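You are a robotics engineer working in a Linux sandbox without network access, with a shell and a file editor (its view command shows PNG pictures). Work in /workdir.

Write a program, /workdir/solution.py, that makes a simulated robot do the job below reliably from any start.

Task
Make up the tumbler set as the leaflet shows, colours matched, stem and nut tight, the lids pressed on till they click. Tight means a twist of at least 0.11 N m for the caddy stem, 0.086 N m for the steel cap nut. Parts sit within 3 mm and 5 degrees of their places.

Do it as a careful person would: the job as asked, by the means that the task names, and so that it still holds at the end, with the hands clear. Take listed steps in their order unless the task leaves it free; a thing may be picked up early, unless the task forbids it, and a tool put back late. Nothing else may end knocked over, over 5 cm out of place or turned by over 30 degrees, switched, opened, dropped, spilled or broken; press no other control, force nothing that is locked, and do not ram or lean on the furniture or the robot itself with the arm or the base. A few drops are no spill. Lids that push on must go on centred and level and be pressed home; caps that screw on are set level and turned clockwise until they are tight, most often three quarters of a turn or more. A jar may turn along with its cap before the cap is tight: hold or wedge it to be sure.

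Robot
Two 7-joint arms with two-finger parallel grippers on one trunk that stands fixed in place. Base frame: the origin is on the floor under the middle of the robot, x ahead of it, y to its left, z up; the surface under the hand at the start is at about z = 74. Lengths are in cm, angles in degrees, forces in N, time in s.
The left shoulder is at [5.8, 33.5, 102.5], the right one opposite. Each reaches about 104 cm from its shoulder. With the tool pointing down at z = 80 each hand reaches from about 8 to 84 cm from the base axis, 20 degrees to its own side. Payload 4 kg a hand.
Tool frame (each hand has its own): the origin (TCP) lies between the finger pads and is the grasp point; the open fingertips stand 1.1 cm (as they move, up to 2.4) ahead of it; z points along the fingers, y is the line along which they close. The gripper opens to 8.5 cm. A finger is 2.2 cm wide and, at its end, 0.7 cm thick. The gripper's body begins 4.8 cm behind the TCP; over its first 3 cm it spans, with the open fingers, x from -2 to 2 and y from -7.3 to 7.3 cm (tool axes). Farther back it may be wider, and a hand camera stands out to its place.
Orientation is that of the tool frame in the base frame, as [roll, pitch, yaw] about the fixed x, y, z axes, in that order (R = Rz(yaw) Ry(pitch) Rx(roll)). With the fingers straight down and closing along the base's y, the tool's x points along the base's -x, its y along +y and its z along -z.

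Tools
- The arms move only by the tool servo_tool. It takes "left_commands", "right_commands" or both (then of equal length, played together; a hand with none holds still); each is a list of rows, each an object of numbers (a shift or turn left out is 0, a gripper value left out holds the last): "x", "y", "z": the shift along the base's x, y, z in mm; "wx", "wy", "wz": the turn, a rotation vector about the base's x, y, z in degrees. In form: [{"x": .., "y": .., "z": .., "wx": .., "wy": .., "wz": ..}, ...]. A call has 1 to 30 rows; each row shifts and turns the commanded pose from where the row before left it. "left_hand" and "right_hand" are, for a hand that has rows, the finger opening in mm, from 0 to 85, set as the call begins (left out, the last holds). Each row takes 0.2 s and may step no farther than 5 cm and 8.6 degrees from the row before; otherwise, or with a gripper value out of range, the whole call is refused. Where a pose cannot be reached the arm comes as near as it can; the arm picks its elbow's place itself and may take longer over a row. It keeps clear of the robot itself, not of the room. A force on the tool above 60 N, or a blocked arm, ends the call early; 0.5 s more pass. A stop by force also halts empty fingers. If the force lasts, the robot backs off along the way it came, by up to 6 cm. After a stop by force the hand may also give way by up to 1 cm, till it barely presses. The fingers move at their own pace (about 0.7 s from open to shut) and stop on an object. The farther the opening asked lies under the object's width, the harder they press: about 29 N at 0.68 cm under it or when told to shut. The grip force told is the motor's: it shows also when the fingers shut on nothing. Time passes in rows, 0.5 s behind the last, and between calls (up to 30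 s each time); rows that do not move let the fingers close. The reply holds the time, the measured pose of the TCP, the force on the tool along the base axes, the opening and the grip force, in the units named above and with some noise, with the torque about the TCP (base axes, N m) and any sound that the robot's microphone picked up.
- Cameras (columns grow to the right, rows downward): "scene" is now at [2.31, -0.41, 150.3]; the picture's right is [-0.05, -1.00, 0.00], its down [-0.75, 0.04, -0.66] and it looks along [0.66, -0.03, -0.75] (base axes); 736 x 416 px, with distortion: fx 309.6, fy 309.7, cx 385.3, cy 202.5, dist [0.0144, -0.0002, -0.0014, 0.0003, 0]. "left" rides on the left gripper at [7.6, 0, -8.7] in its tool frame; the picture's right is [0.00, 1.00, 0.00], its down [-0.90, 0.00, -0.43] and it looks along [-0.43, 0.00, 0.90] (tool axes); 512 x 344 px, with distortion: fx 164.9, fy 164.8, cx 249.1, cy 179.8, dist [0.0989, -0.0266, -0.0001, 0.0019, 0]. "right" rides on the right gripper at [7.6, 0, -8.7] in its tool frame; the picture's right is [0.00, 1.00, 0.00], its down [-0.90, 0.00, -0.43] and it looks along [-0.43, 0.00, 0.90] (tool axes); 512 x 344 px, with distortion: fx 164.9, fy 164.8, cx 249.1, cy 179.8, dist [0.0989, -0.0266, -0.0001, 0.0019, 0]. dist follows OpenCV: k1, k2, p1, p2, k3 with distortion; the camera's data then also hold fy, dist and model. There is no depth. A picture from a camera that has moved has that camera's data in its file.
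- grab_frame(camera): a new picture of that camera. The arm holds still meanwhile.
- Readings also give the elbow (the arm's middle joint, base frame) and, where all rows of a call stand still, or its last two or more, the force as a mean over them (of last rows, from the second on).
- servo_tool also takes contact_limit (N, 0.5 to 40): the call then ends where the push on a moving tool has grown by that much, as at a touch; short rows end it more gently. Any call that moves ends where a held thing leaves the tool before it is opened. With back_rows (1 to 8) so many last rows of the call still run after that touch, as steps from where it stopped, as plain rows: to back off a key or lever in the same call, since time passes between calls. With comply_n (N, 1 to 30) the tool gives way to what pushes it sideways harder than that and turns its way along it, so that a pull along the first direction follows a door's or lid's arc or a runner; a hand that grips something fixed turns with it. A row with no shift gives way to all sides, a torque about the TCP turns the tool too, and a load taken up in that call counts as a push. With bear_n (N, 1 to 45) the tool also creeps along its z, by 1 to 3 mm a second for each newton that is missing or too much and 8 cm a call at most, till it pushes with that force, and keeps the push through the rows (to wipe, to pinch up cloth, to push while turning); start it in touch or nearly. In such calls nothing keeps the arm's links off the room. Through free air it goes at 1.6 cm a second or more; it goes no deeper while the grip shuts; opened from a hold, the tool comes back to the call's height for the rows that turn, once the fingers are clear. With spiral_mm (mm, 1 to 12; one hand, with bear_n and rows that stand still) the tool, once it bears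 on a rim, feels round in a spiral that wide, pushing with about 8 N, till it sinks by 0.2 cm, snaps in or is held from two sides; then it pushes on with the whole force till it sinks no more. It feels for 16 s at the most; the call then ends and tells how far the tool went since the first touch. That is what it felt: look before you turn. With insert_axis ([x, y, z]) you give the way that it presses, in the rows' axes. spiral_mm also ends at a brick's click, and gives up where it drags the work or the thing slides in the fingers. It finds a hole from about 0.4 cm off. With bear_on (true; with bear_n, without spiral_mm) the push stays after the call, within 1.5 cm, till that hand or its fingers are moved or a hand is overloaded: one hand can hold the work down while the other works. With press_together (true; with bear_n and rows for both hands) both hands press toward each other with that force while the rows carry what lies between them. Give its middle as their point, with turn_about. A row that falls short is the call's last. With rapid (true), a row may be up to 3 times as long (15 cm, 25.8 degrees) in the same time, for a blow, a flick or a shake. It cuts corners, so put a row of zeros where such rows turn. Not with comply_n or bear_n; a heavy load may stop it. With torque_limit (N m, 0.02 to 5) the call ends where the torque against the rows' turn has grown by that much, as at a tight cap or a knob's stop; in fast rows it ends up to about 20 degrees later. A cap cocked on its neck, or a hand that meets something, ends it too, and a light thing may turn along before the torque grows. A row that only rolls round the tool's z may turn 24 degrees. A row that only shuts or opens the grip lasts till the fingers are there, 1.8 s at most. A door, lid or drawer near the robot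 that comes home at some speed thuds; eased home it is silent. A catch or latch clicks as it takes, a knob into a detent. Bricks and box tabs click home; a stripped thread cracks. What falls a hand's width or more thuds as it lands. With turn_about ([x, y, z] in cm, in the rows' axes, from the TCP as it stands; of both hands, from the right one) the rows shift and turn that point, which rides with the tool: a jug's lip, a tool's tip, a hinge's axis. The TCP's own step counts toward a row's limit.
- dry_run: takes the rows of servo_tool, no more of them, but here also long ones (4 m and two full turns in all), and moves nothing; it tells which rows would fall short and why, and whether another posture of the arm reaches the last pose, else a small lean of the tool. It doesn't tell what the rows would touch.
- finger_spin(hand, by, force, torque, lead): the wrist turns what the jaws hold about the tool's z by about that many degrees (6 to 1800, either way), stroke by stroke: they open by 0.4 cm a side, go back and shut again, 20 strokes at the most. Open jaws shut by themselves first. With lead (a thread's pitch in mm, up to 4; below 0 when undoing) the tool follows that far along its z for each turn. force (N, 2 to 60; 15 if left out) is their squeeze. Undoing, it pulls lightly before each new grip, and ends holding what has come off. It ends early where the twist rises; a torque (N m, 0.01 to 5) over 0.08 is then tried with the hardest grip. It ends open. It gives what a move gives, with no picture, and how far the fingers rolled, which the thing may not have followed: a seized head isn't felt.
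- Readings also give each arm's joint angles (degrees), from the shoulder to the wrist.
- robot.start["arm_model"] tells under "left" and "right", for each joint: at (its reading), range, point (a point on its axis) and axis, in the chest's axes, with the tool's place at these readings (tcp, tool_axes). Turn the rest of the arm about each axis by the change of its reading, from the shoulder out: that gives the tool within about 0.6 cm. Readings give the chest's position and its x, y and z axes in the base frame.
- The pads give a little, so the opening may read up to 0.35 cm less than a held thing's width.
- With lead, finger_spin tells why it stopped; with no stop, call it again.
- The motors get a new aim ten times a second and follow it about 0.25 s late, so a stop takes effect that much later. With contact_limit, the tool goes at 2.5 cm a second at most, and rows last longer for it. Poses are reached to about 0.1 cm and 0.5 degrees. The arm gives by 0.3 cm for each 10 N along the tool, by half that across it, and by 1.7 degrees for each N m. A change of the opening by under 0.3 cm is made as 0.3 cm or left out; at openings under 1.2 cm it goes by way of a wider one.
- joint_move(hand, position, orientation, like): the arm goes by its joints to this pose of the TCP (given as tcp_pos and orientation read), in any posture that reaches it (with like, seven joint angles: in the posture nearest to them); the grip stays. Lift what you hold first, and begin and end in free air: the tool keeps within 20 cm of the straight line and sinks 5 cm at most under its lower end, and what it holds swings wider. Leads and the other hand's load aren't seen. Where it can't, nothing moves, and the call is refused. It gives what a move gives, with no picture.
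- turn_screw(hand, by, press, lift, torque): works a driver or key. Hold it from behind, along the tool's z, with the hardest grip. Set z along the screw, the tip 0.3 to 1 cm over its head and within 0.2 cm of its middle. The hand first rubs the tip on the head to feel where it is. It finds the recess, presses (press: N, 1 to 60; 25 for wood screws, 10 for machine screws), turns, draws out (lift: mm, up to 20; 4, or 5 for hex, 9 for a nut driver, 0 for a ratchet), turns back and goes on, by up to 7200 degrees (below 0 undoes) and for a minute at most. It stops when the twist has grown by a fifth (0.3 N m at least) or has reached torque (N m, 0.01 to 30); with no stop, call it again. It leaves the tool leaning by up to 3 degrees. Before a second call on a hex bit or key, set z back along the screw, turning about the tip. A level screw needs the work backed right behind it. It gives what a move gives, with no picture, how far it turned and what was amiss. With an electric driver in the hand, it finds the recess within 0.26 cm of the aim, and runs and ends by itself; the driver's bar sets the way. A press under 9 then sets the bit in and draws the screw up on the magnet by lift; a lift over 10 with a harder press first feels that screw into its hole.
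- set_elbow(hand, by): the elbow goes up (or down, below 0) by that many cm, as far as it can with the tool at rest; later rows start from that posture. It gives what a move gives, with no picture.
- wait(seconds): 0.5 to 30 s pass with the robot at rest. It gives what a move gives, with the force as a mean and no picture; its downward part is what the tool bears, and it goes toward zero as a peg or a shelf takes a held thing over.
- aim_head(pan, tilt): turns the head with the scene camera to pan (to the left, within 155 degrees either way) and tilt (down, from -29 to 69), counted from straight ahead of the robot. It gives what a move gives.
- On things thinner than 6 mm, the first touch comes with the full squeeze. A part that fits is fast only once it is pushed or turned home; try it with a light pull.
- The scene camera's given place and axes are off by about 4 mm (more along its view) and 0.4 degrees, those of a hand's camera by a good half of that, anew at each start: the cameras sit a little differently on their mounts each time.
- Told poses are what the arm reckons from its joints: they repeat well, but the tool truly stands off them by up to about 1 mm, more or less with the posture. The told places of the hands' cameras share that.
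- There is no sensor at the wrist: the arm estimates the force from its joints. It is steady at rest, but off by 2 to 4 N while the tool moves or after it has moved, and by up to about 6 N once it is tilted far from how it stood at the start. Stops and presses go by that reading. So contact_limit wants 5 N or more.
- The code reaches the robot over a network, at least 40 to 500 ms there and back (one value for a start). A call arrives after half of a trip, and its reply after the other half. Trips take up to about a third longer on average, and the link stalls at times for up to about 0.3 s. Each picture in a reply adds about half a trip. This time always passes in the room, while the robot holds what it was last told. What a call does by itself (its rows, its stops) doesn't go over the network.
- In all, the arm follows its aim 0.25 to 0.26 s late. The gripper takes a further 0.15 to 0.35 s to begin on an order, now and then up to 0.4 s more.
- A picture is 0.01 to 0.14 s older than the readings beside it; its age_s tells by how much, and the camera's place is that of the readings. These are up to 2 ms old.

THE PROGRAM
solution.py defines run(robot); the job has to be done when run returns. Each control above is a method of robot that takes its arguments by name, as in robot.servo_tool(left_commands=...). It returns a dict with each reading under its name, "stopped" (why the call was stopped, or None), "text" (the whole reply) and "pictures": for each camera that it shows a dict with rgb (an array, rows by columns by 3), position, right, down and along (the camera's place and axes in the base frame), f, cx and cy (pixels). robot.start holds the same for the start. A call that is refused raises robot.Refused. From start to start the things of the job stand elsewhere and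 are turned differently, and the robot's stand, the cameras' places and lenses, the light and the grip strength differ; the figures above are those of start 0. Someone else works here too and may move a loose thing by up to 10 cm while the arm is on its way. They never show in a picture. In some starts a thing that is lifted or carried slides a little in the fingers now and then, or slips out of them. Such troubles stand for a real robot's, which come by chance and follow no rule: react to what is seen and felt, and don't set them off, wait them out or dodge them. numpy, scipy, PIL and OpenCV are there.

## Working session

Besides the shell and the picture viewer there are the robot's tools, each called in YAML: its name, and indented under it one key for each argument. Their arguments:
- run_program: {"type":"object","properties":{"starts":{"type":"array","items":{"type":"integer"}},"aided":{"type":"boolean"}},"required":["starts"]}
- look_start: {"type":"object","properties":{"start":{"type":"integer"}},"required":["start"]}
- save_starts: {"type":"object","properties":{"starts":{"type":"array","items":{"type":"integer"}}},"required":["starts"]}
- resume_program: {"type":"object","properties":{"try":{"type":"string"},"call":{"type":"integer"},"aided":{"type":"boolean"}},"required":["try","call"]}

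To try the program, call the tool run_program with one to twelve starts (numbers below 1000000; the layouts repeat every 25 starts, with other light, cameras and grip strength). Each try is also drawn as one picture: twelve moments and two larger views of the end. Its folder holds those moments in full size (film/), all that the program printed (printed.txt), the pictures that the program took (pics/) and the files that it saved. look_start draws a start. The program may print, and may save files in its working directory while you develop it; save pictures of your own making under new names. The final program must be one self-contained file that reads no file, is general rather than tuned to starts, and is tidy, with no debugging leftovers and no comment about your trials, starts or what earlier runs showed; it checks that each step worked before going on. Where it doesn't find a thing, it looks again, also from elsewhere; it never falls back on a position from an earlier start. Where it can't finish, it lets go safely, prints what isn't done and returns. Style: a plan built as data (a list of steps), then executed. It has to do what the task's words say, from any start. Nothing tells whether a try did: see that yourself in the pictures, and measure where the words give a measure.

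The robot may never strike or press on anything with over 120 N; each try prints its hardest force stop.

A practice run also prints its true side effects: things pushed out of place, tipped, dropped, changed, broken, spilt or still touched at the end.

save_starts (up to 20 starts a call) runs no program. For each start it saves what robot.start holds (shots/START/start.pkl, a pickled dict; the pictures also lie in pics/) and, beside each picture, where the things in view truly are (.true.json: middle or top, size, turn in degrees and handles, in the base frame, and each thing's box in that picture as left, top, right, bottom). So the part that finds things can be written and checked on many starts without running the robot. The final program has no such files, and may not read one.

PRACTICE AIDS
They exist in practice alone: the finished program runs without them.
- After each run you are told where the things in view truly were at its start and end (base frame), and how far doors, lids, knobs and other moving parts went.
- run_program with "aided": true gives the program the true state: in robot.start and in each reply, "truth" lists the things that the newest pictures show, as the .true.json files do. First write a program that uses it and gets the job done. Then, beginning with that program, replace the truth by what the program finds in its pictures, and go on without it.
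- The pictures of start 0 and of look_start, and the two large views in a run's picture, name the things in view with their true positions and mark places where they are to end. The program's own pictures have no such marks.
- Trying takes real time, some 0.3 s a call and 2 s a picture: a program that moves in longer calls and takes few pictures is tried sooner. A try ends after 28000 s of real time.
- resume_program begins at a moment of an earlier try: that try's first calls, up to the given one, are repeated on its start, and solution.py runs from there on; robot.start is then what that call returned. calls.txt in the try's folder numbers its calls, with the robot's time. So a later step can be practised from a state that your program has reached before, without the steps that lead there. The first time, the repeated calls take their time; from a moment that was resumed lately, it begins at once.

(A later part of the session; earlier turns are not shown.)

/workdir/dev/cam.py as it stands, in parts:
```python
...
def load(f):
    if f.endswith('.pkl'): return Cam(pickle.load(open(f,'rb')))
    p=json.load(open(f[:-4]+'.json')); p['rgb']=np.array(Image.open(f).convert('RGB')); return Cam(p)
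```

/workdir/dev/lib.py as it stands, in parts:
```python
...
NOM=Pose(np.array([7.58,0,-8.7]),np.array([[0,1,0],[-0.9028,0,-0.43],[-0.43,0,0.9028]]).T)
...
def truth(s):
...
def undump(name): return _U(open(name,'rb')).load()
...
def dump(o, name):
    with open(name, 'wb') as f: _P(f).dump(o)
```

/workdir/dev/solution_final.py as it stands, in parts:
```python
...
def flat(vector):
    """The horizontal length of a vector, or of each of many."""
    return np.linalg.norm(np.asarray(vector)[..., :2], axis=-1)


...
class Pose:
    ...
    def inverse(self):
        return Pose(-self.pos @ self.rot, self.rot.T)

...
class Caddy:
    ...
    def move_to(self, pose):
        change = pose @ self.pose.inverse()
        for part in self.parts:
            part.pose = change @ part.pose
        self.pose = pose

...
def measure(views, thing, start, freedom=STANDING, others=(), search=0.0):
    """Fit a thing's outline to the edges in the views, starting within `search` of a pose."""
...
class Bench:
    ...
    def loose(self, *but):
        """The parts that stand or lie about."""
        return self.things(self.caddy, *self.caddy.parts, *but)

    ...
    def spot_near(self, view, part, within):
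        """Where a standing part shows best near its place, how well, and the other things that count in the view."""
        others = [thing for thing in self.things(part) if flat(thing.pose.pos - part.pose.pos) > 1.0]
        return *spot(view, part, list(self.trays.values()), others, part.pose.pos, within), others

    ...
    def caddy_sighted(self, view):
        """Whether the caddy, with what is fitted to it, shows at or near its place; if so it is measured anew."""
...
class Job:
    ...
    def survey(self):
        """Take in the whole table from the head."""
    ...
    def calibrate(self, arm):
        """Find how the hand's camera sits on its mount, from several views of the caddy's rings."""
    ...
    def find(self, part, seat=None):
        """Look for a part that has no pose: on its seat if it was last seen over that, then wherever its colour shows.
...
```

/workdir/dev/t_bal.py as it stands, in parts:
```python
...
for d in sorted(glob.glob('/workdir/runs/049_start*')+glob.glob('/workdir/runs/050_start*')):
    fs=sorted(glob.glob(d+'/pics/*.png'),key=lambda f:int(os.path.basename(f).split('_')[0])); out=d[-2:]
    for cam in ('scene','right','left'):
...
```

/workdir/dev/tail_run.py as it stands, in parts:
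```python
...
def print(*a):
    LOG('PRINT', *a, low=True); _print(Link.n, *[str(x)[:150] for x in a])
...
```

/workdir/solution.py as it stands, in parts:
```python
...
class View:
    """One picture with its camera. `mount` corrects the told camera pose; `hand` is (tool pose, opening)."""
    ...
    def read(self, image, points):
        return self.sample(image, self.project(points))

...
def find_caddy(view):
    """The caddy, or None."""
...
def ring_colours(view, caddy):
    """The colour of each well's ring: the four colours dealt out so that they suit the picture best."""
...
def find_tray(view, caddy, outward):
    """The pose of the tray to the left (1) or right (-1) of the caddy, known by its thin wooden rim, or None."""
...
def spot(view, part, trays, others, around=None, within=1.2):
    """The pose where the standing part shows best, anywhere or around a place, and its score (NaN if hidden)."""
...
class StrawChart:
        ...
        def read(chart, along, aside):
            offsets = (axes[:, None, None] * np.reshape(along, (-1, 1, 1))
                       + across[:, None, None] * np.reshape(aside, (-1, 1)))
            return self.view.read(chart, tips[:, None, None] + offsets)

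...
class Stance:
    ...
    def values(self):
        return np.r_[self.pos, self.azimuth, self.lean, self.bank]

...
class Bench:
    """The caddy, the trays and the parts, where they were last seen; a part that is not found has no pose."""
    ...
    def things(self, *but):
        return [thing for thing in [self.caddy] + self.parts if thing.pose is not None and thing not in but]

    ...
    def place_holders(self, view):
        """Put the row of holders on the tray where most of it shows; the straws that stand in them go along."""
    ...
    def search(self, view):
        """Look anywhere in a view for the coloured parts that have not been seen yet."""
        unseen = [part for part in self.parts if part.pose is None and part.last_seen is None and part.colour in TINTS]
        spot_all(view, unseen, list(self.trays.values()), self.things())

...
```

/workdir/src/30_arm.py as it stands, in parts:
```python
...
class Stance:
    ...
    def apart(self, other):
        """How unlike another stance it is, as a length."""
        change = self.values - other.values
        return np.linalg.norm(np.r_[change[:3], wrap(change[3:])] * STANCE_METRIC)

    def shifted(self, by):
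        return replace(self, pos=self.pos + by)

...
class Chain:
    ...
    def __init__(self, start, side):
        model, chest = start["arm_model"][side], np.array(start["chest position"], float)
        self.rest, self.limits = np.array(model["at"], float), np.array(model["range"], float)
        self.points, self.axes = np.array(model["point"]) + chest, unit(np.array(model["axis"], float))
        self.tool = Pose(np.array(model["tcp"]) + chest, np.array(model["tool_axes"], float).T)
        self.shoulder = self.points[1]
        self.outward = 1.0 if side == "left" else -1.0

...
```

```bash
cd /workdir && ls runs/058_start58/pics | grep png | awk -F_ '{print $2}' | uniq -c | tr '\n' ' '; echo; ls runs/058_start58/pics | grep png | tail -150 | tr '\n' ' '; cat runs/058_start58/pics/$(ls runs/058_start58/pics | grep json | tail -1) | head -50 | tr -d '\n '; echo; cat dev/mm.py; cat dev/tail_run.py
```

```text
      1 left.png       1 right.png       2 scene.png       7 right.png       5 left.png      12 right.png       1 left.png       9 right.png       1 left.png      89 right.png       4 left.png       9 right.png       4 left.png       7 right.png       1 scene.png       4 right.png       3 left.png       3 right.png       1 left.png       8 right.png       1 left.png       4 right.png       1 left.png       8 right.png       1 left.png       7 right.png       1 scene.png       4 right.png       1 left.png       7 right.png       1 scene.png       4 right.png       1 left.png       7 right.png       1 scene.png       4 right.png       1 left.png       7 right.png       1 scene.png       4 right.png       1 left.png       1 right.png 
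341_right.png 348_right.png 357_right.png 359_right.png 361_right.png 368_right.png 376_right.png 378_right.png 380_right.png 388_right.png 394_right.png 396_right.png 398_right.png 405_right.png 414_right.png 416_right.png 418_right.png 425_right.png 433_right.png 435_right.png 437_right.png 444_right.png 453_right.png 455_right.png 457_right.png 459_right.png 461_right.png 463_right.png 465_right.png 467_right.png 469_right.png 471_right.png 478_right.png 486_right.png 488_right.png 494_right.png 501_right.png 503_right.png 515_left.png 522_left.png 526_left.png 532_left.png 542_right.png 548_right.png 553_right.png 560_right.png 566_right.png 569_right.png 572_right.png 577_right.png 581_right.png 588_left.png 591_left.png 594_left.png 598_left.png 603_right.png 606_right.png 610_right.png 613_right.png 618_right.png 621_right.png 624_right.png 628_scene.png 631_right.png 635_right.png 639_right.png 643_right.png 649_left.png 653_left.png 657_left.png 663_right.png 666_right.png 670_right.png 677_left.png 682_right.png 685_right.png 689_right.png 693_right.png 698_right.png 701_right.png 704_right.png 710_right.png 716_left.png 722_right.png 725_right.png 729_right.png 733_right.png 739_left.png 744_right.png 747_right.png 752_right.png 759_right.png 763_right.png 766_right.png 770_right.png 774_right.png 780_left.png 786_right.png 789_right.png 793_right.png 797_right.png 801_right.png 804_right.png 807_right.png 812_scene.png 815_right.png 819_right.png 823_right.png 827_right.png 833_left.png 838_right.png 841_right.png 845_right.png 850_right.png 854_right.png 857_right.png 860_right.png 865_scene.png 868_right.png 871_right.png 875_right.png 879_right.png 885_left.png 890_right.png 893_right.png 897_right.png 902_right.png 905_right.png 908_right.png 912_right.png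 919_scene.png 922_right.png 925_right.png 929_right.png 933_right.png 939_left.png 944_right.png 947_right.png 951_right.png 956_right.png 961_right.png 964_right.png 967_right.png 971_scene.png 974_right.png 978_right.png 982_right.png 986_right.png 992_left.png 997_right.png {"position":[45.36,-16.09,87.01],"right":[-0.497,0.8678,-0.0015],"down":[0.4945,0.2847,0.8213],"along":[0.713,0.4074,-0.5706],"f":164.9,"cx":249.1,"cy":179.8,"fy":164.8,"dist":[0.0989,-0.0266,-0.0001,0.0019,0],"model":"radial","age_s":0.021}
import sys, os, cv2, numpy as np
os.chdir('/tmp'); g={}
exec(open('/workdir/solution.py').read(), g)
run=sys.argv[1]; t=[]
for n in sys.argv[2:]:
    d=g['undump'](f'/workdir/runs/{run}/v{int(n):03d}.pkl'); im=np.ascontiguousarray(d['pic']['rgb'][...,::-1]).astype(np.uint8)
    cv2.putText(im,n,(5,18),0,0.6,(0,255,255),2); t.append(im)
while len(t)%3: t.append(0*t[0])
cv2.imwrite('/tmp/m.png',np.vstack([np.hstack(t[i:i+3]) for i in range(0,len(t),3)]))

# ---------------- dev helpers -----------------
import pickle, time, io, os
np.set_printoptions(precision=2, suppress=True, linewidth=200)
_LOG = open('log.txt', 'a'); _print = print; ROBOT = [object()]; Link.n = 0; CLOCK = [0]
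def LOG(*a, low=False):
    _print('!' if low else ' ', Link.n, round(CLOCK[0]), *a, file=_LOG, flush=True)
def print(*a):
    LOG('PRINT', *a, low=True); _print(Link.n, *[str(x)[:150] for x in a])
_call = Link.call
def _logged(self, control, **k):
    r = _call(self, control, **k); Link.n += 1; CLOCK[0] = r.get('clock', CLOCK[0])
    if control != 'grab_frame':
        h = k.get('hand') or ('left' if 'left_commands' in k else 'right')
        extra = [l for l in r['text'].split('\n') if not l.startswith(('clock', 'left_', 'right_', 'chest', 'head', 'truth')) and 'joints allow' not in l]
        opts = {a: b for a, b in k.items() if not a.endswith('commands') and a not in ('hand', 'like', 'position', 'orientation')}
        txt = '|'.join(extra).replace('; the commanded pose now lies on the row\'s line, as far along as the tool got', '').replace('the force on the tool changed by as much as was asked', 'touch')[:170]
        LOG('    .', control[:5], h[0], opts or '', r[h + '_tcp_pos'], 'F', r[h + '_force'], 'w', r[h + '_width'], r[h + '_grasp_force'], txt, low=bool(txt) and not txt.endswith(('touch', 'snap')))
    return r
Link.call = _logged
KINDS = ('Job', 'Bench', 'Arm', 'Link', 'Chain', 'Pose', 'Part', 'Caddy', 'Stance', 'View', 'Band')
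class _P(pickle.Pickler):
    def persistent_id(self, o):
        if o is ROBOT[0]: return 'robot'
        if isinstance(o, type) and globals().get(o.__name__) is o and o.__name__ in KINDS: return o.__name__
class _U(pickle.Unpickler):
    def persistent_load(self, n): return ROBOT[0] if n == 'robot' else globals()[n]
def dump(o, name):
    with open(name, 'wb') as f: _P(f).dump(o)
def undump(name):
    with open(name, 'rb') as f: return _U(f).load()
def checkpoint(job, tag):
    job.link.readings.pop('pictures', None); job.n = Link.n; dump(job, f'ck_{tag}.pkl'); LOG('CHECKPOINT', tag)
def restore(robot, path):
    ROBOT[0] = robot; job = undump('/workdir/runs/' + path); Link.n = job.n; JOB[0] = job; return job
JOB = [None]; _look = Arm.look
def _saved_look(arm):
    v = _look(arm)
    dump(dict(pic=arm.link.readings['pictures'][arm.side], mount=arm.mount, balance=arm.balance, hand=v.hand, bench=JOB[0].bench, load=arm.load, hold=arm.hold, truth=arm.link.readings.get('truth')), f'v{Link.n:03d}.pkl')
    return v
Arm.look = _saved_look
_carry_out = carry_out
def carry_out(job, step):
    JOB[0] = job; ROBOT[0] = job.link.robot; k = make_plan().index(step)
    checkpoint(job, f'{k:02d}'); LOG('STEP', k, step.aim, 'cpu', round(time.process_time()))
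    return _carry_out(job, step)
def go_on(robot, path, last=99):
    job = restore(robot, path)
    for step in make_plan()[int(path[-6:-4]):last + 1]:
        if not carry_out(job, step): print('gave up'); break
    return job

_study = Job.study
def _logged_study(job, part, place):
    r = _study(job, part, place)
    for t in job.link.readings.get('truth') or []:
        if part.kind in t['name'] and (part.colour in t['name'] or part.colour not in COLOURS): LOG('   truth', t['centre'], t.get('tilt'), low=True)
    return r
Job.study = _logged_study
```

```bash
cd /workdir && ls runs/058_start58/pics | grep png | head -16 | tr '\n' ' '; cat > dev/pm.py <<'E'
import sys, cv2, numpy as np, glob
run=sys.argv[1]; t=[]
for n in sys.argv[2:]:
    f=glob.glob(f'/workdir/runs/{run}/pics/{int(n):03d}_*.png')[0]
    im=cv2.resize(cv2.imread(f),(512,344)); cv2.putText(im,f.split('/')[-1][:-4],(5,18),0,0.6,(0,255,255),2); t.append(im)
while len(t)%3: t.append(0*t[0])
cv2.imwrite('/tmp/m.png',np.vstack([np.hstack(t[i:i+3]) for i in range(0,len(t),3)]))
E
ls runs/058_start58/pics | grep left.png | head -7 | tr '\n' ' '
```

```text
000_left.png 000_right.png 000_scene.png 006_scene.png 010_right.png 015_right.png 018_right.png 022_right.png 027_right.png 032_right.png 041_right.png 046_left.png 051_left.png 054_left.png 058_left.png 063_left.png 000_left.png 046_left.png 051_left.png 054_left.png 058_left.png 063_left.png 1033_left.png 
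```

```bash
cd /workdir && python dev/pm.py 058_start58 6 27 63 594 598 603 649 653 657 992 997 1033
```

```text
(no output)
```

View /tmp/m.png

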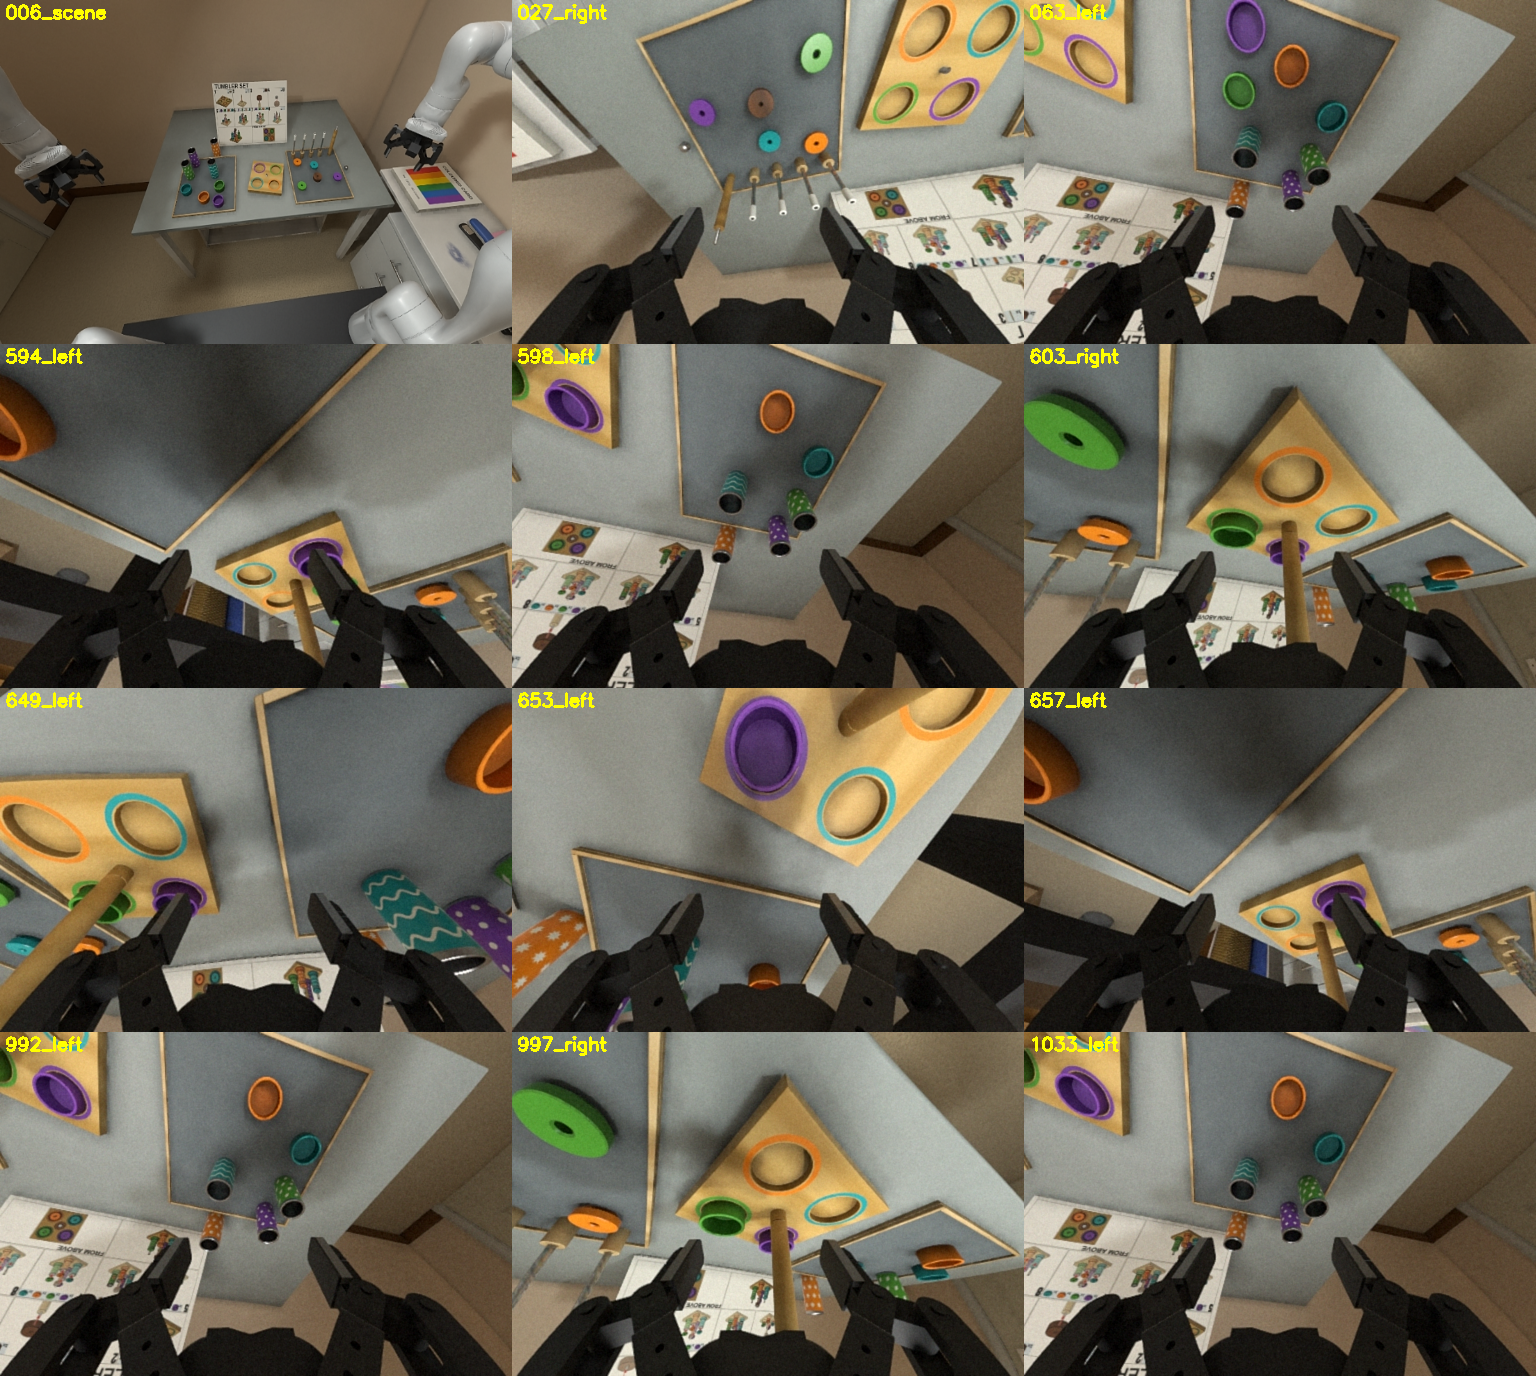

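```bash
cd /workdir && cat dev/t_survey.py; cat dev/ed.py; grep -n "LOG(" src/50_bench.py src/60_job.py | cut -c1-170 | head -60
```

```text
exec(open('/workdir/dev/lib.py').read())
import os
class F:
    def __init__(s,p): s.p=p
    def picture(s,c): return s.p
class Ar:
    def __init__(s,side): s.side=side; s.chain=type('c',(),{'outward':1.0 if side=='left' else -1.0})
dirs=sorted(glob.glob('/workdir/runs/049_start*')+glob.glob('/workdir/runs/050_start*'))
gains=[np.array(eval(a)) for a in sys.argv[1:]] or [np.ones(3)]
for d in dirs:
    fs=sorted(glob.glob(d+'/pics/*scene.png'),key=lambda f:int(os.path.basename(f).split('_')[0])); fs=[f for f in fs if not os.path.basename(f).startswith('000')]
    T=truth(int(d[-2:])); out=d[-2:]
    for gain in gains:
        p=pic(fs[0]); p['rgb']=np.clip(p['rgb']*gain,0,255).astype(np.uint8)
        job=Job.__new__(Job); job.arms=[Ar('left'),Ar('right')]; job.scene_view=lambda:View(p); sc=[]
        def LOG(*a,low=False):
            if a[0]=='holders': sc.append(a[2])
        try: job.survey()
        except Trouble as e: out+=' | '+str(e); continue
        b=job.bench; sh=b.caddy.pose.pos[:2]-T['caddy'][0][:2]; bad=[]
        for q in b.parts:
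            if q.kind in('nut','pin','holder'): continue
            if q.pose is None: bad.append(q.name+'?')
            elif q.name in T and min(flat(q.pose.pos[:2]-sh-t[:2]) for t in T[q.name])>1.6: bad.append(q.name+'!')
        out+=f' | {np.array(sc[-1]).round(1) if len(gains)==1 else ""} {np.nanmax(np.r_[sc[0],0]).round(1)} {",".join(bad)}'
    print(out)
def sub(f, a, b):
    s=open(f).read(); assert s.count(a)==1, (f, a, s.count(a)); open(f,'w').write(s.replace(a,b))
def between(f, a, b, new):
    s=open(f).read(); i=s.index(a); j=s.index(b,i) if b else len(s); open(f,'w').write(s[:i]+new+s[j:])
H,V,A,R,B,J,P=['/workdir/src/'+n+'.py' for n in ('10_head','20_vision','30_arm','40_room','50_bench','60_job','70_plan')]
src/50_bench.py:54:            LOG("holders", places[0], np.array(scores))
src/50_bench.py:144:                    LOG("gone?", part.name, round(score, 2), round(flat(part.pose.pos - view.eye)), low=True)
src/50_bench.py:156:            LOG("caddy", len(caddy.parts), fit.pose.pos - caddy.pose.pos, round(fit.pose.yaw, 1), round(fit.support, 2), fit.points, low=fit.support <
src/50_bench.py:167:        LOG("base", part.name, round(share, 2), low=not share > 0.6)
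src/60_job.py:174:        LOG("route", arm.side, corners and [c.values.round().astype(int).tolist() for c in corners])
src/60_job.py:245:        LOG("calibrate", arm.side, fit.pose.pos - caddy.pose.pos, round(fit.support, 2))
src/60_job.py:290:        LOG("missing", [part.name for part in bench.parts if part.pose is None])
src/60_job.py:370:        LOG("   ends", round(top_is_open(views, part, others), 2), len(views), low=True)
src/60_job.py:384:            LOG("study", part.name, place, found.middle, fit.pose.axis, round(fit.support, 2), fit.points, len(views), low=True)
src/60_job.py:545:        LOG("sight", part.name, part.pose.pos - before.pos, round(part.pose.tilt, 1), round(locals().get("support") or locals().get("fit", Fit(0, 0, 0))
src/60_job.py:560:            LOG("grip", part.name, arm.side, stance.values, arm.width, arm.read("grasp_force"), low=part.studied)
src/60_job.py:631:                LOG("drag", part.name, arm.side, arm.stance.values, shift, low=True)
src/60_job.py:704:        LOG("load", part.name, round(fit.support, 2), fit.points, (fit.pose.pos - part.pose.pos) @ freedom.axes, round(fit.pose.tilt, 2), low=np.linalg.
src/60_job.py:709:            LOG("  far", round(far.support, 2), far.points, (far.pose.pos - part.pose.pos) @ freedom.axes, round(far.pose.tilt, 2), low=far.support > fi
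src/60_job.py:738:        LOG("put down", part.name, spot, round(tilt), stance.values, low=True)
src/60_job.py:777:        LOG("fitted", part.name, fit.pose.pos - part.pose.pos, round(fit.pose.tilt, 1), round(fit.support, 2), fit.points, low=fit.support < 0.55 or np.
src/60_job.py:790:            LOG("foot", (pose.pos - straw.pose.pos) @ turn(UP * azimuth), round(lean_of(arm.hold)), low=True)
src/60_job.py:829:                LOG("push on", part.name, round(short(), 2), force, low=True)
src/60_job.py:831:        LOG("lower", part.name, round(short(), 2), low=not -0.2 < short() < 0.2)
src/60_job.py:881:            LOG("press", lid.name, round(short, 2), force, arm.read("force"), lid.clicked, low=lid.clicked)
src/60_job.py:927:            LOG("   turned", round(part.turned), round(heights[0] - heights[-1], 2), round(wrap(yaw - caddy.pose.yaw), 1), arm.read("wrist_torque")[2], 
src/60_job.py:956:            LOG("stroke", kind, round(part.turned), gave, low=gave)
```

```bash
cd /workdir && cat > /tmp/r58.py <<'E'
import os, json, glob, cv2, numpy as np
os.chdir('/tmp'); g={}
exec(open('/workdir/solution.py').read(), g); globals().update(g)
np.set_printoptions(precision=2, suppress=True)
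def pic(run,n):
    f=glob.glob(f'/workdir/runs/{run}/pics/{n:03d}_*.png')[0]
    d=json.load(open(f[:-3]+'json')); d['rgb']=cv2.imread(f)[...,::-1]; return d
run='058_start58'
view=View(pic(run,6))
print(view.balance)
b=Bench(); c=find_caddy(view); b.caddy.pose=c.pose; b.caddy.colours=ring_colours(view,b.caddy)
for side,o in (('left',1),('right',-1)):
    t=find_tray(view,b.caddy,o)
    if t: b.trays[side]=t
b.place_holders(view)
trays=list(b.trays.values())
for p in b.parts:
    if p.colour in ('orange','brown'):
        pose,s=spot(view,p,trays,b.things()); print('  first',p.name,pose and pose.pos,round(s,2))
b.search(view)
for p in b.parts: print(p.name, p.pose and p.pose.pos)
E
python /tmp/r58.py
```

```text
[1.01 1.03 0.96]
  first orange tumbler [82.8 20.8 74. ] 0.94
  first orange boot [ 72.4 -24.4  74.6] 0.89
  first orange lid [ 71.6 -24.4  74.6] 0.78
  first grip [ 61.6 -33.2  74.6] 0.7
purple tumbler [76.  31.6 74.6]
green tumbler [68.8 33.2 74.6]
orange tumbler [82.8 20.8 74. ]
teal tumbler [68.4 20.4 74.6]
purple boot [54.  18.  74.6]
green boot [61.6 18.  74.6]
orange boot [ 72.4 -24.4  74.6]
teal boot [61.6 34.  74.6]
purple lid [ 60.8 -43.6  74.6]
green lid [ 57.6 -23.6  74.6]
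orange lid [56.4 24.8 74.6]
teal lid [ 68.8 -33.2  74.6]
stem [ 75.6 -44.   74.6]
grip [ 61.6 -33.2  74.6]
holder [ 75.5 -22.6  74.6]
holder [ 75.5  -27.82  74.6 ]
holder [ 75.5  -33.04  74.6 ]
holder [ 75.5  -38.26  74.6 ]
straw None
straw None
straw None
straw None
nut None
pin None
```

```bash
cd /workdir; cat dev/lib.py; ls -d runs/0[3-5]*_start* | wc -l; for d in runs/058_start5{1,5,9} runs/049_start25; do ls $d/pics | grep png | sort -n | head -18 | tr '\n' ' '; echo; done
```

```text
import glob, json, pickle, sys, time
import numpy as np
from PIL import Image, ImageDraw
exec(''.join(open(f).read() for f in sorted(glob.glob('/workdir/src/[0-8]*.py'))),globals())
def LOG(*a,low=False):
    if VERBOSE[0]: print(*a)
VERBOSE=[0]
np.set_printoptions(precision=2,suppress=True,linewidth=170)
def pic(f):
    if f.endswith('.pkl'): return pickle.load(open(f,'rb'))
    p=json.load(open(f[:-4]+'.json')); p['rgb']=np.array(Image.open(f).convert('RGB')); return p
NOM=Pose(np.array([7.58,0,-8.7]),np.array([[0,1,0],[-0.9028,0,-0.43],[-0.43,0,0.9028]]).T)
def handview(f,mount=None,width=8.5):
    p=pic(f); v=View(p,mount); v.hand=(v.told@NOM.inverse(),width); return v
def truth(s):
    th={}
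    for c in ['scene','left','right']:
        for t in json.load(open(f'/workdir/shots/{s%25}/pics/000_{c}.true.json'))['things']:
            th[(t['name'],tuple(t['centre']))]=t
    out={}
    for (n,c),t in th.items():
        w=n.split(); k={'tumbler caddy':'caddy','steel straw':'straw','round caddy grip':'grip'}.get(n) or w[0]+' '+w[-1]
        out.setdefault(k,[]).append(np.array([c[0],c[1],t['foot_top_z'][0],t['yaw']]))
    return out
def draw(view,items,scale=3,box=None):
    im=Image.fromarray(view.image.astype(np.uint8)); im=im.resize((im.width*scale,im.height*scale),Image.BICUBIC); d=ImageDraw.Draw(im); allp=[]
    for thing,pose,others in items:
        _,px,_=view.edges(thing,pose,others); allp.append(px)
        for u,v in (px+.5)*scale: d.rectangle([u-.5,v-.5,u+.5,v+.5],fill=(255,0,0))
    if isinstance(box,str):
        a=np.concatenate(allp)
        if not len(a): return im
        box=np.r_[a.min(0)-12,a.max(0)+12]
    return im.crop(tuple(int(b*scale) for b in box)) if box is not None else im
def sheet(ims,out,cols,cell=None):
    if cell: 
        ims=[m.resize((max(1,int(m.width*min(cell/m.width,cell/m.height))),max(1,int(m.height*min(cell/m.width,cell/m.height)))),Image.LANCZOS) for m in ims]
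    w=max(m.width for m in ims);h=max(m.height for m in ims); W=Image.new('RGB',(w*cols,h*((len(ims)+cols-1)//cols)))
    for i,m in enumerate(ims): W.paste(m,((i%cols)*w,(i//cols)*h))
    W.save(out)
KINDS = ('Room','Hand','Job', 'Bench', 'Arm', 'Link', 'Chain', 'Pose', 'Part', 'Caddy', 'Stance', 'View', 'Band')
class _U(pickle.Unpickler):
    def persistent_load(self, n): return None if n == 'robot' else globals()[n]
def undump(name): return _U(open(name,'rb')).load()
def saved(f):
    d=undump(f); v=View(d['pic'],d['mount'],d['hand'],d['balance']); return v,d

class _P(pickle.Pickler):
    def persistent_id(self, o):
        if isinstance(o, type) and globals().get(o.__name__) is o and o.__name__ in KINDS: return o.__name__
def dump(o, name):
    with open(name, 'wb') as f: _P(f).dump(o)
138
000_left.png 000_right.png 000_scene.png 005_scene.png 009_right.png 013_right.png 016_right.png 020_right.png 024_right.png 029_right.png 038_right.png 044_left.png 049_left.png 052_left.png 056_left.png 061_left.png 068_right.png 075_right.png 
000_left.png 000_right.png 000_scene.png 006_scene.png 010_right.png 015_right.png 019_right.png 022_right.png 027_scene.png 031_right.png 035_right.png 039_right.png 042_right.png 047_right.png 052_right.png 061_right.png 067_left.png 072_left.png 
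000_left.png 000_right.png 000_scene.png 005_scene.png 009_right.png 014_right.png 017_right.png 021_right.png 026_right.png 031_right.png 040_right.png 046_left.png 051_left.png 054_left.png 058_left.png 063_left.png 070_right.png 077_right.png 
000_left.png 000_right.png 000_scene.png 005_scene.png 009_right.png 012_right.png 016_right.png 020_right.png 024_right.png 029_right.png 039_right.png 046_left.png 051_left.png 054_left.png 058_left.png 063_left.png 070_right.png 077_right.png 
```

```bash
cd /workdir && cat > dev/t_apart_data.py <<'E'
"""Replay get_bearings up to each look_over on saved pictures; cache (bench, view)."""
exec(open('/workdir/dev/lib.py').read())
import os
def files(d):
    fs=sorted(glob.glob(d+'/pics/*.png'),key=lambda f:int(os.path.basename(f).split('_')[0]))
    return [f for f in fs if not os.path.basename(f).startswith('000')]
class Ar:
    def __init__(s,side): s.side=side; s.chain=type('c',(),{'outward':1.0 if side=='left' else -1.0,'shoulder':np.zeros(3)}); s.mount=s.balance=None
    def look(s): 
        v=View(pic(s.q.pop(0)),s.mount,balance=s.balance); v.hand=(v.told@NOM.inverse(),8.5); return v
out={}
for d in sorted(glob.glob('/workdir/runs/049_start*')+glob.glob('/workdir/runs/050_start*')+glob.glob('/workdir/runs/058_start*')+glob.glob('/workdir/runs/057_start*')):
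    fs=files(d); kinds=''.join(f.split('_')[-1][0] for f in fs[:30]); k=kinds.find('srrrrrrrlllll')
    if k<0: print(d,kinds); continue
    fs=fs[k:]; job=Job.__new__(Job); L,Rr=job.arms=[Ar('left'),Ar('right')]; job.scene_view=lambda:View(pic(fs[0])); job.go=lambda *a:None
    Rr.q=fs[1:8]; L.q=fs[8:13]
    try:
        job.survey(); b=job.bench; pose=job.calibrate(Rr); sh=pose.pos-b.caddy.pose.pos
        for p in b.loose(): p.pose=p.pose.shifted(sh)
        b.trays={s:t.shifted(sh) for s,t in b.trays.items()}; b.caddy.pose=pose
        import copy as cp
        b0=cp.deepcopy(b); Rr.q=Rr.q[2:]
        b.caddy.move_to(pose.shifted([58-pose.pos[0],0,0])); b.caddy_sighted(Rr.look()); job.calibrate(L)
        out[os.path.basename(d)]=dict(bench=b0,caddy=b.caddy.pose,right=(fs[5],Rr.mount,Rr.balance),left=(fs[12],L.mount,L.balance),scene=fs[0])
    except Trouble as e: print(d,e)
dump(out,'/workdir/dev/apart.pkl'); print(len(out))
E
export OMP_NUM_THREADS=1; time python dev/t_apart_data.py
```

```text
44
real	1m47.027s
user	1m41.239s
sys	0m8.989s
```

```bash
cd /workdir && cat > dev/t_apart.py <<'E'
exec(open('/workdir/dev/lib.py').read())
D=undump('/workdir/dev/apart.pkl'); rows={}
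for name,d in D.items():
    T=truth(int(name.split('start')[1])); b=d['bench']; line=name
    for p in b.loose():
        if p.name in T and p.kind!='straw' and flat(p.pose.pos[:2]-T[p.name][0][:2])>2: line+=f' | survey: {p.name} wrong'
    for side in ('right','left'):
        f,m,bal=d[side]; v=View(pic(f),m,balance=bal); v.hand=(v.told@NOM.inverse(),8.5)
        if side=='left': b.caddy.pose=d['caddy']
        for p in b.loose():
            if p.kind in ('boot','lid','tumbler','grip') and abs(p.pose.pos[1]-b.trays[side].pos[1])<30:
                rivals=[q for q in b.parts if q.colour==p.colour or {q.name,p.name}=={'grip','orange lid'}]
                res={}
                for q in rivals:
                    t=replace(q,pose=p.pose); pose,score,others=b.spot_near(v,t,1.8)
                    sup=measure([v],t,pose,others=others,search=0.6).support if pose else 0
                    res[q.name if q.colour!=p.colour else q.kind]=(score,sup)
                for k,val in res.items(): rows.setdefault((p.kind,k),[]).append((*val,*res[p.kind],name,p.name))
    if line!=name: print(line)
for k,r in sorted(rows.items()):
    a=np.array([x[:4] for x in r]); ok=~np.isnan(a[:,0])&~np.isnan(a[:,2]); 
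    print(k,len(a),'nan',(~ok).sum(),'score',np.percentile(a[ok,0],[0,5,50,95,100]),'sup',np.percentile(a[ok,1],[0,5,50,95,100]))
    if k[0]!=k[1]:
        ds=(a[:,0]-a[:,2]); dp=a[:,1]-a[:,3]
        print('      dscore',np.percentile(ds[ok],[0,5,50,95,100]),'dsup',np.percentile(dp[ok],[0,5,50,95,100]), [(r[i][4][-2:],r[i][5],a[i].round(2).tolist()) for i in np.argsort(-np.where(ok,dp,-9))[:2]])
E
export OMP_NUM_THREADS=1; time python dev/t_apart.py
```

```text
049_start33 | survey: orange boot wrong | survey: orange lid wrong
058_start58 | survey: orange boot wrong | survey: orange lid wrong
('boot', 'boot') 176 nan 1 score [0.85 0.99 1.   1.   1.  ] sup [0.29 0.84 0.93 0.97 0.99]
('boot', 'lid') 176 nan 1 score [0.55 0.56 0.6  0.74 1.  ] sup [0.4  0.49 0.78 0.87 0.94]
      dscore [-0.45 -0.44 -0.4  -0.26  0.15] dsup [-0.57 -0.45 -0.15 -0.04  0.57] [('58', 'orange boot', [1.0, 0.86, 0.85, 0.29]), ('33', 'orange boot', [1.0, 0.83, 0.86, 0.34])]
('boot', 'tumbler') 176 nan 10 score [0.35 0.4  0.4  0.74 0.86] sup [0.08 0.2  0.51 0.69 0.86]
      dscore [-0.62 -0.6  -0.6  -0.26 -0.14] dsup [-0.77 -0.67 -0.43 -0.22  0.17] [('58', 'orange boot', [0.35, 0.45, 0.85, 0.29]), ('33', 'orange boot', [0.35, 0.38, 0.86, 0.34])]
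('grip', 'grip') 44 nan 0 score [0.79 0.86 0.98 1.   1.  ] sup [0.81 0.89 0.97 0.99 1.  ]
('grip', 'orange lid') 44 nan 0 score [0.   0.06 0.13 0.3  0.42] sup [0.1  0.19 0.36 0.81 0.83]
      dscore [-0.94 -0.93 -0.84 -0.58 -0.46] dsup [-0.89 -0.77 -0.59 -0.16 -0.1 ] [('44', 'grip', [0.29, 0.81, 0.9, 0.91]), ('37', 'grip', [0.29, 0.79, 0.79, 0.9])]
('lid', 'boot') 176 nan 2 score [0.54 0.67 0.8  0.9  1.  ] sup [0.18 0.23 0.33 0.47 0.97]
      dscore [-0.29 -0.23 -0.18 -0.08  0.29] dsup [-0.69 -0.63 -0.5  -0.23  0.1 ] [('58', 'orange lid', [1.0, 0.97, 0.71, 0.87]), ('33', 'orange lid', [1.0, 0.96, 0.72, 0.88])]
('lid', 'grip') 44 nan 0 score [0.18 0.19 0.26 0.38 0.4 ] sup [0.6  0.69 0.76 0.81 0.82]
      dscore [-0.82 -0.81 -0.74 -0.39 -0.21] dsup [-0.28 -0.13 -0.08 -0.02 -0.  ] [('37', 'orange lid', [0.25, 0.81, 1.0, 0.82]), ('02', 'orange lid', [0.2, 0.77, 1.0, 0.79])]
('lid', 'lid') 176 nan 0 score [0.51 0.85 1.   1.   1.  ] sup [0.5  0.6  0.83 0.95 1.  ]
('lid', 'tumbler') 176 nan 17 score [0.12 0.3  0.4  0.4  0.55] sup [0.16 0.26 0.38 0.59 0.73]
      dscore [-0.65 -0.63 -0.6  -0.54 -0.15] dsup [-0.68 -0.63 -0.45 -0.12  0.02] [('40', 'green lid', [0.29, 0.59, 0.81, 0.57]), ('30', 'green lid', [0.4, 0.64, 1.0, 0.65])]
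('tumbler', 'boot') 175 nan 20 score [0.   0.43 0.78 0.89 0.91] sup [0.14 0.25 0.49 0.61 0.72]
      dscore [-0.56 -0.29 -0.18 -0.07  0.02] dsup [-0.75 -0.5  -0.31 -0.17 -0.  ] [('02', 'green tumbler', [0.0, 0.34, 0.0, 0.35]), ('27', 'green tumbler', [0.0, 0.25, 0.0, 0.28])]
('tumbler', 'lid') 175 nan 42 score [0.   0.47 0.66 0.71 0.73] sup [0.15 0.4  0.59 0.73 0.76]
      dscore [-0.45 -0.41 -0.33 -0.13  0.08] dsup [-0.48 -0.36 -0.23 -0.04  0.09] [('50', 'orange tumbler', [0.56, 0.73, 0.89, 0.64]), ('27', 'green tumbler', [0.0, 0.35, 0.0, 0.28])]
('tumbler', 'tumbler') 175 nan 9 score [0.   0.68 1.   1.   1.  ] sup [0.28 0.66 0.82 0.91 0.94]
real	0m36.535s
user	0m36.415s
sys	0m0.060s
```

```bash
cd /workdir && awk '{printf "%s:%s:%s ", $1,$2,substr($4,1,2)}' runs/058_start59/calls.txt | tr ' ' '\n' | sed -n 790,870p | tr '\n' ' '; echo; echo; ls runs/058_start51/pics | grep png | sort -n | tail -110 | tr '\n' ' '; grep -n "does not click" -B8 runs/057_start1059/log.txt | cut -c1-220
```

```text
790:1392.3:se 791:1393.9:se 792:1394.0:gr 793:1395.9:se 794:1401.3:se 795:1402.8:se 796:1404.3:se 797:1404.4:gr 798:1406.0:se 799:1408.2:se 800:1409.6:se 801:1411.1:se 802:1412.5:se 803:1413.8:se 804:1417.3:se 805:1421.3:se 806:1422.7:se 807:1424.1:se 808:1424.3:gr 809:1425.8:se 810:1427.9:se 811:1429.3:se 812:1431.3:se 813:1431.4:gr 814:1434.0:se 815:1443.1:se 816:1444.6:se 817:1444.7:gr 818:1446.4:se 819:1447.8:se 820:1449.3:se 821:1452.0:se 822:1453.6:se 823:1455.0:se 824:1455.2:gr 825:1457.0:se 826:1458.4:se 827:1459.8:se 828:1460.0:gr 829:1461.6:se 830:1463.2:se 831:1464.6:se 832:1465.7:se 833:1466.9:se 834:1468.3:se 835:1468.5:gr 836:1470.0:se 837:1471.8:se 838:1473.2:se 839:1474.3:se 840:1475.5:se 841:1476.9:se 842:1477.1:gr 843:1478.7:se 844:1481.1:se 845:1482.5:se 846:1484.0:se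 847:1485.6:se 848:1486.9:se 849:1489.4:se 850:1494.3:se 851:1495.7:se 852:1502.8:se 853:1504.4:se 854:1505.9:se 855:1506.0:gr 856:1507.6:se 857:1509.6:se 858:1511.0:se 859:1512.5:se 860:1513.9:se 861:1515.4:se 862:1515.5:gr 863:1518.3:se 864:1522.6:se 865:1524.0:se 866:1524.2:gr 867:1525.8:se 868:1527.2:se 869:1528.7:se 870:1531.3:se 

404_right.png 406_right.png 413_right.png 421_right.png 423_right.png 425_right.png 432_right.png 439_right.png 441_right.png 443_right.png 445_right.png 447_right.png 449_right.png 451_right.png 453_right.png 455_right.png 457_right.png 465_right.png 471_right.png 477_right.png 484_right.png 498_left.png 503_left.png 507_left.png 512_left.png 523_right.png 528_right.png 532_right.png 540_right.png 547_right.png 554_right.png 559_right.png 564_right.png 571_left.png 576_left.png 580_left.png 586_left.png 593_left.png 598_left.png 602_left.png 608_left.png 615_left.png 622_left.png 626_left.png 639_right.png 646_right.png 655_left.png 659_left.png 662_left.png 667_left.png 671_left.png 677_left.png 682_left.png 686_left.png 700_right.png 706_right.png 711_right.png 717_right.png 726_left.png 733_left.png 737_left.png 745_left.png 749_left.png 757_left.png 761_left.png 767_left.png 772_right.png 778_right.png 782_right.png 786_right.png 796_left.png 799_left.png 803_left.png 807_left.png 812_left.png 816_left.png 821_left.png 826_left.png 839_right.png 845_right.png 849_right.png 854_right.png 858_right.png 870_right.png 875_right.png 879_right.png 886_right.png 890_right.png 900_right.png 906_right.png 911_right.png 917_right.png 921_right.png 933_left.png 939_left.png 943_left.png 947_left.png 953_left.png 962_right.png 969_right.png 973_right.png 981_right.png 986_right.png 992_right.png 998_right.png 1005_right.png 1009_right.png 1016_right.png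 1020_right.png 1028_right.png 1102-  815 1467 route right [[53, 4, 91, 120, 8, 0], [54, 3, 91, 120, 0, 0]]
1103-  816 1468     . servo r  [53.56, 3.33, 90.51] F [-0.4, -0.6, 1.7] w 1.29 0.1 
1104-  817 1470     . servo r  [53.57, 3.34, 90.52] F [-0.5, -0.5, 1.7] w 1.29 0.2 
1105-  818 1470 caddy 15 [ 0.03 -0.01  0.  ] 0.8 0.74 500
1106-  819 1472     . servo r  [53.58, 3.33, 89.33] F [-1.2, 1.7, 3.0] w 1.29 0.1 
1107-  820 1473     . servo r  [53.52, 3.34, 89.31] F [-1.0, 1.2, 4.8] w 1.29 0.4 
1108-  821 1475     . servo r {'contact_limit': 5} [53.57, 3.38, 89.2] F [-1.5, -1.4, 0.8] w 1.29 0.2 stopped in row 5 (right hand): touch
1109-  822 1476     . servo r  [53.5, 3.31, 92.25] F [-1.0, 0.0, 0.4] w 1.29 0.0 
1110:! 822 1476 PRINT press the near left lid till it clicks: the teal lid does not click
```

```bash
cd /workdir && python dev/pm.py 058_start51 626 639 646 655 659 667 686 700 706 717 757 767 772 778 782 786 796 803
```

```text
(no output)
```

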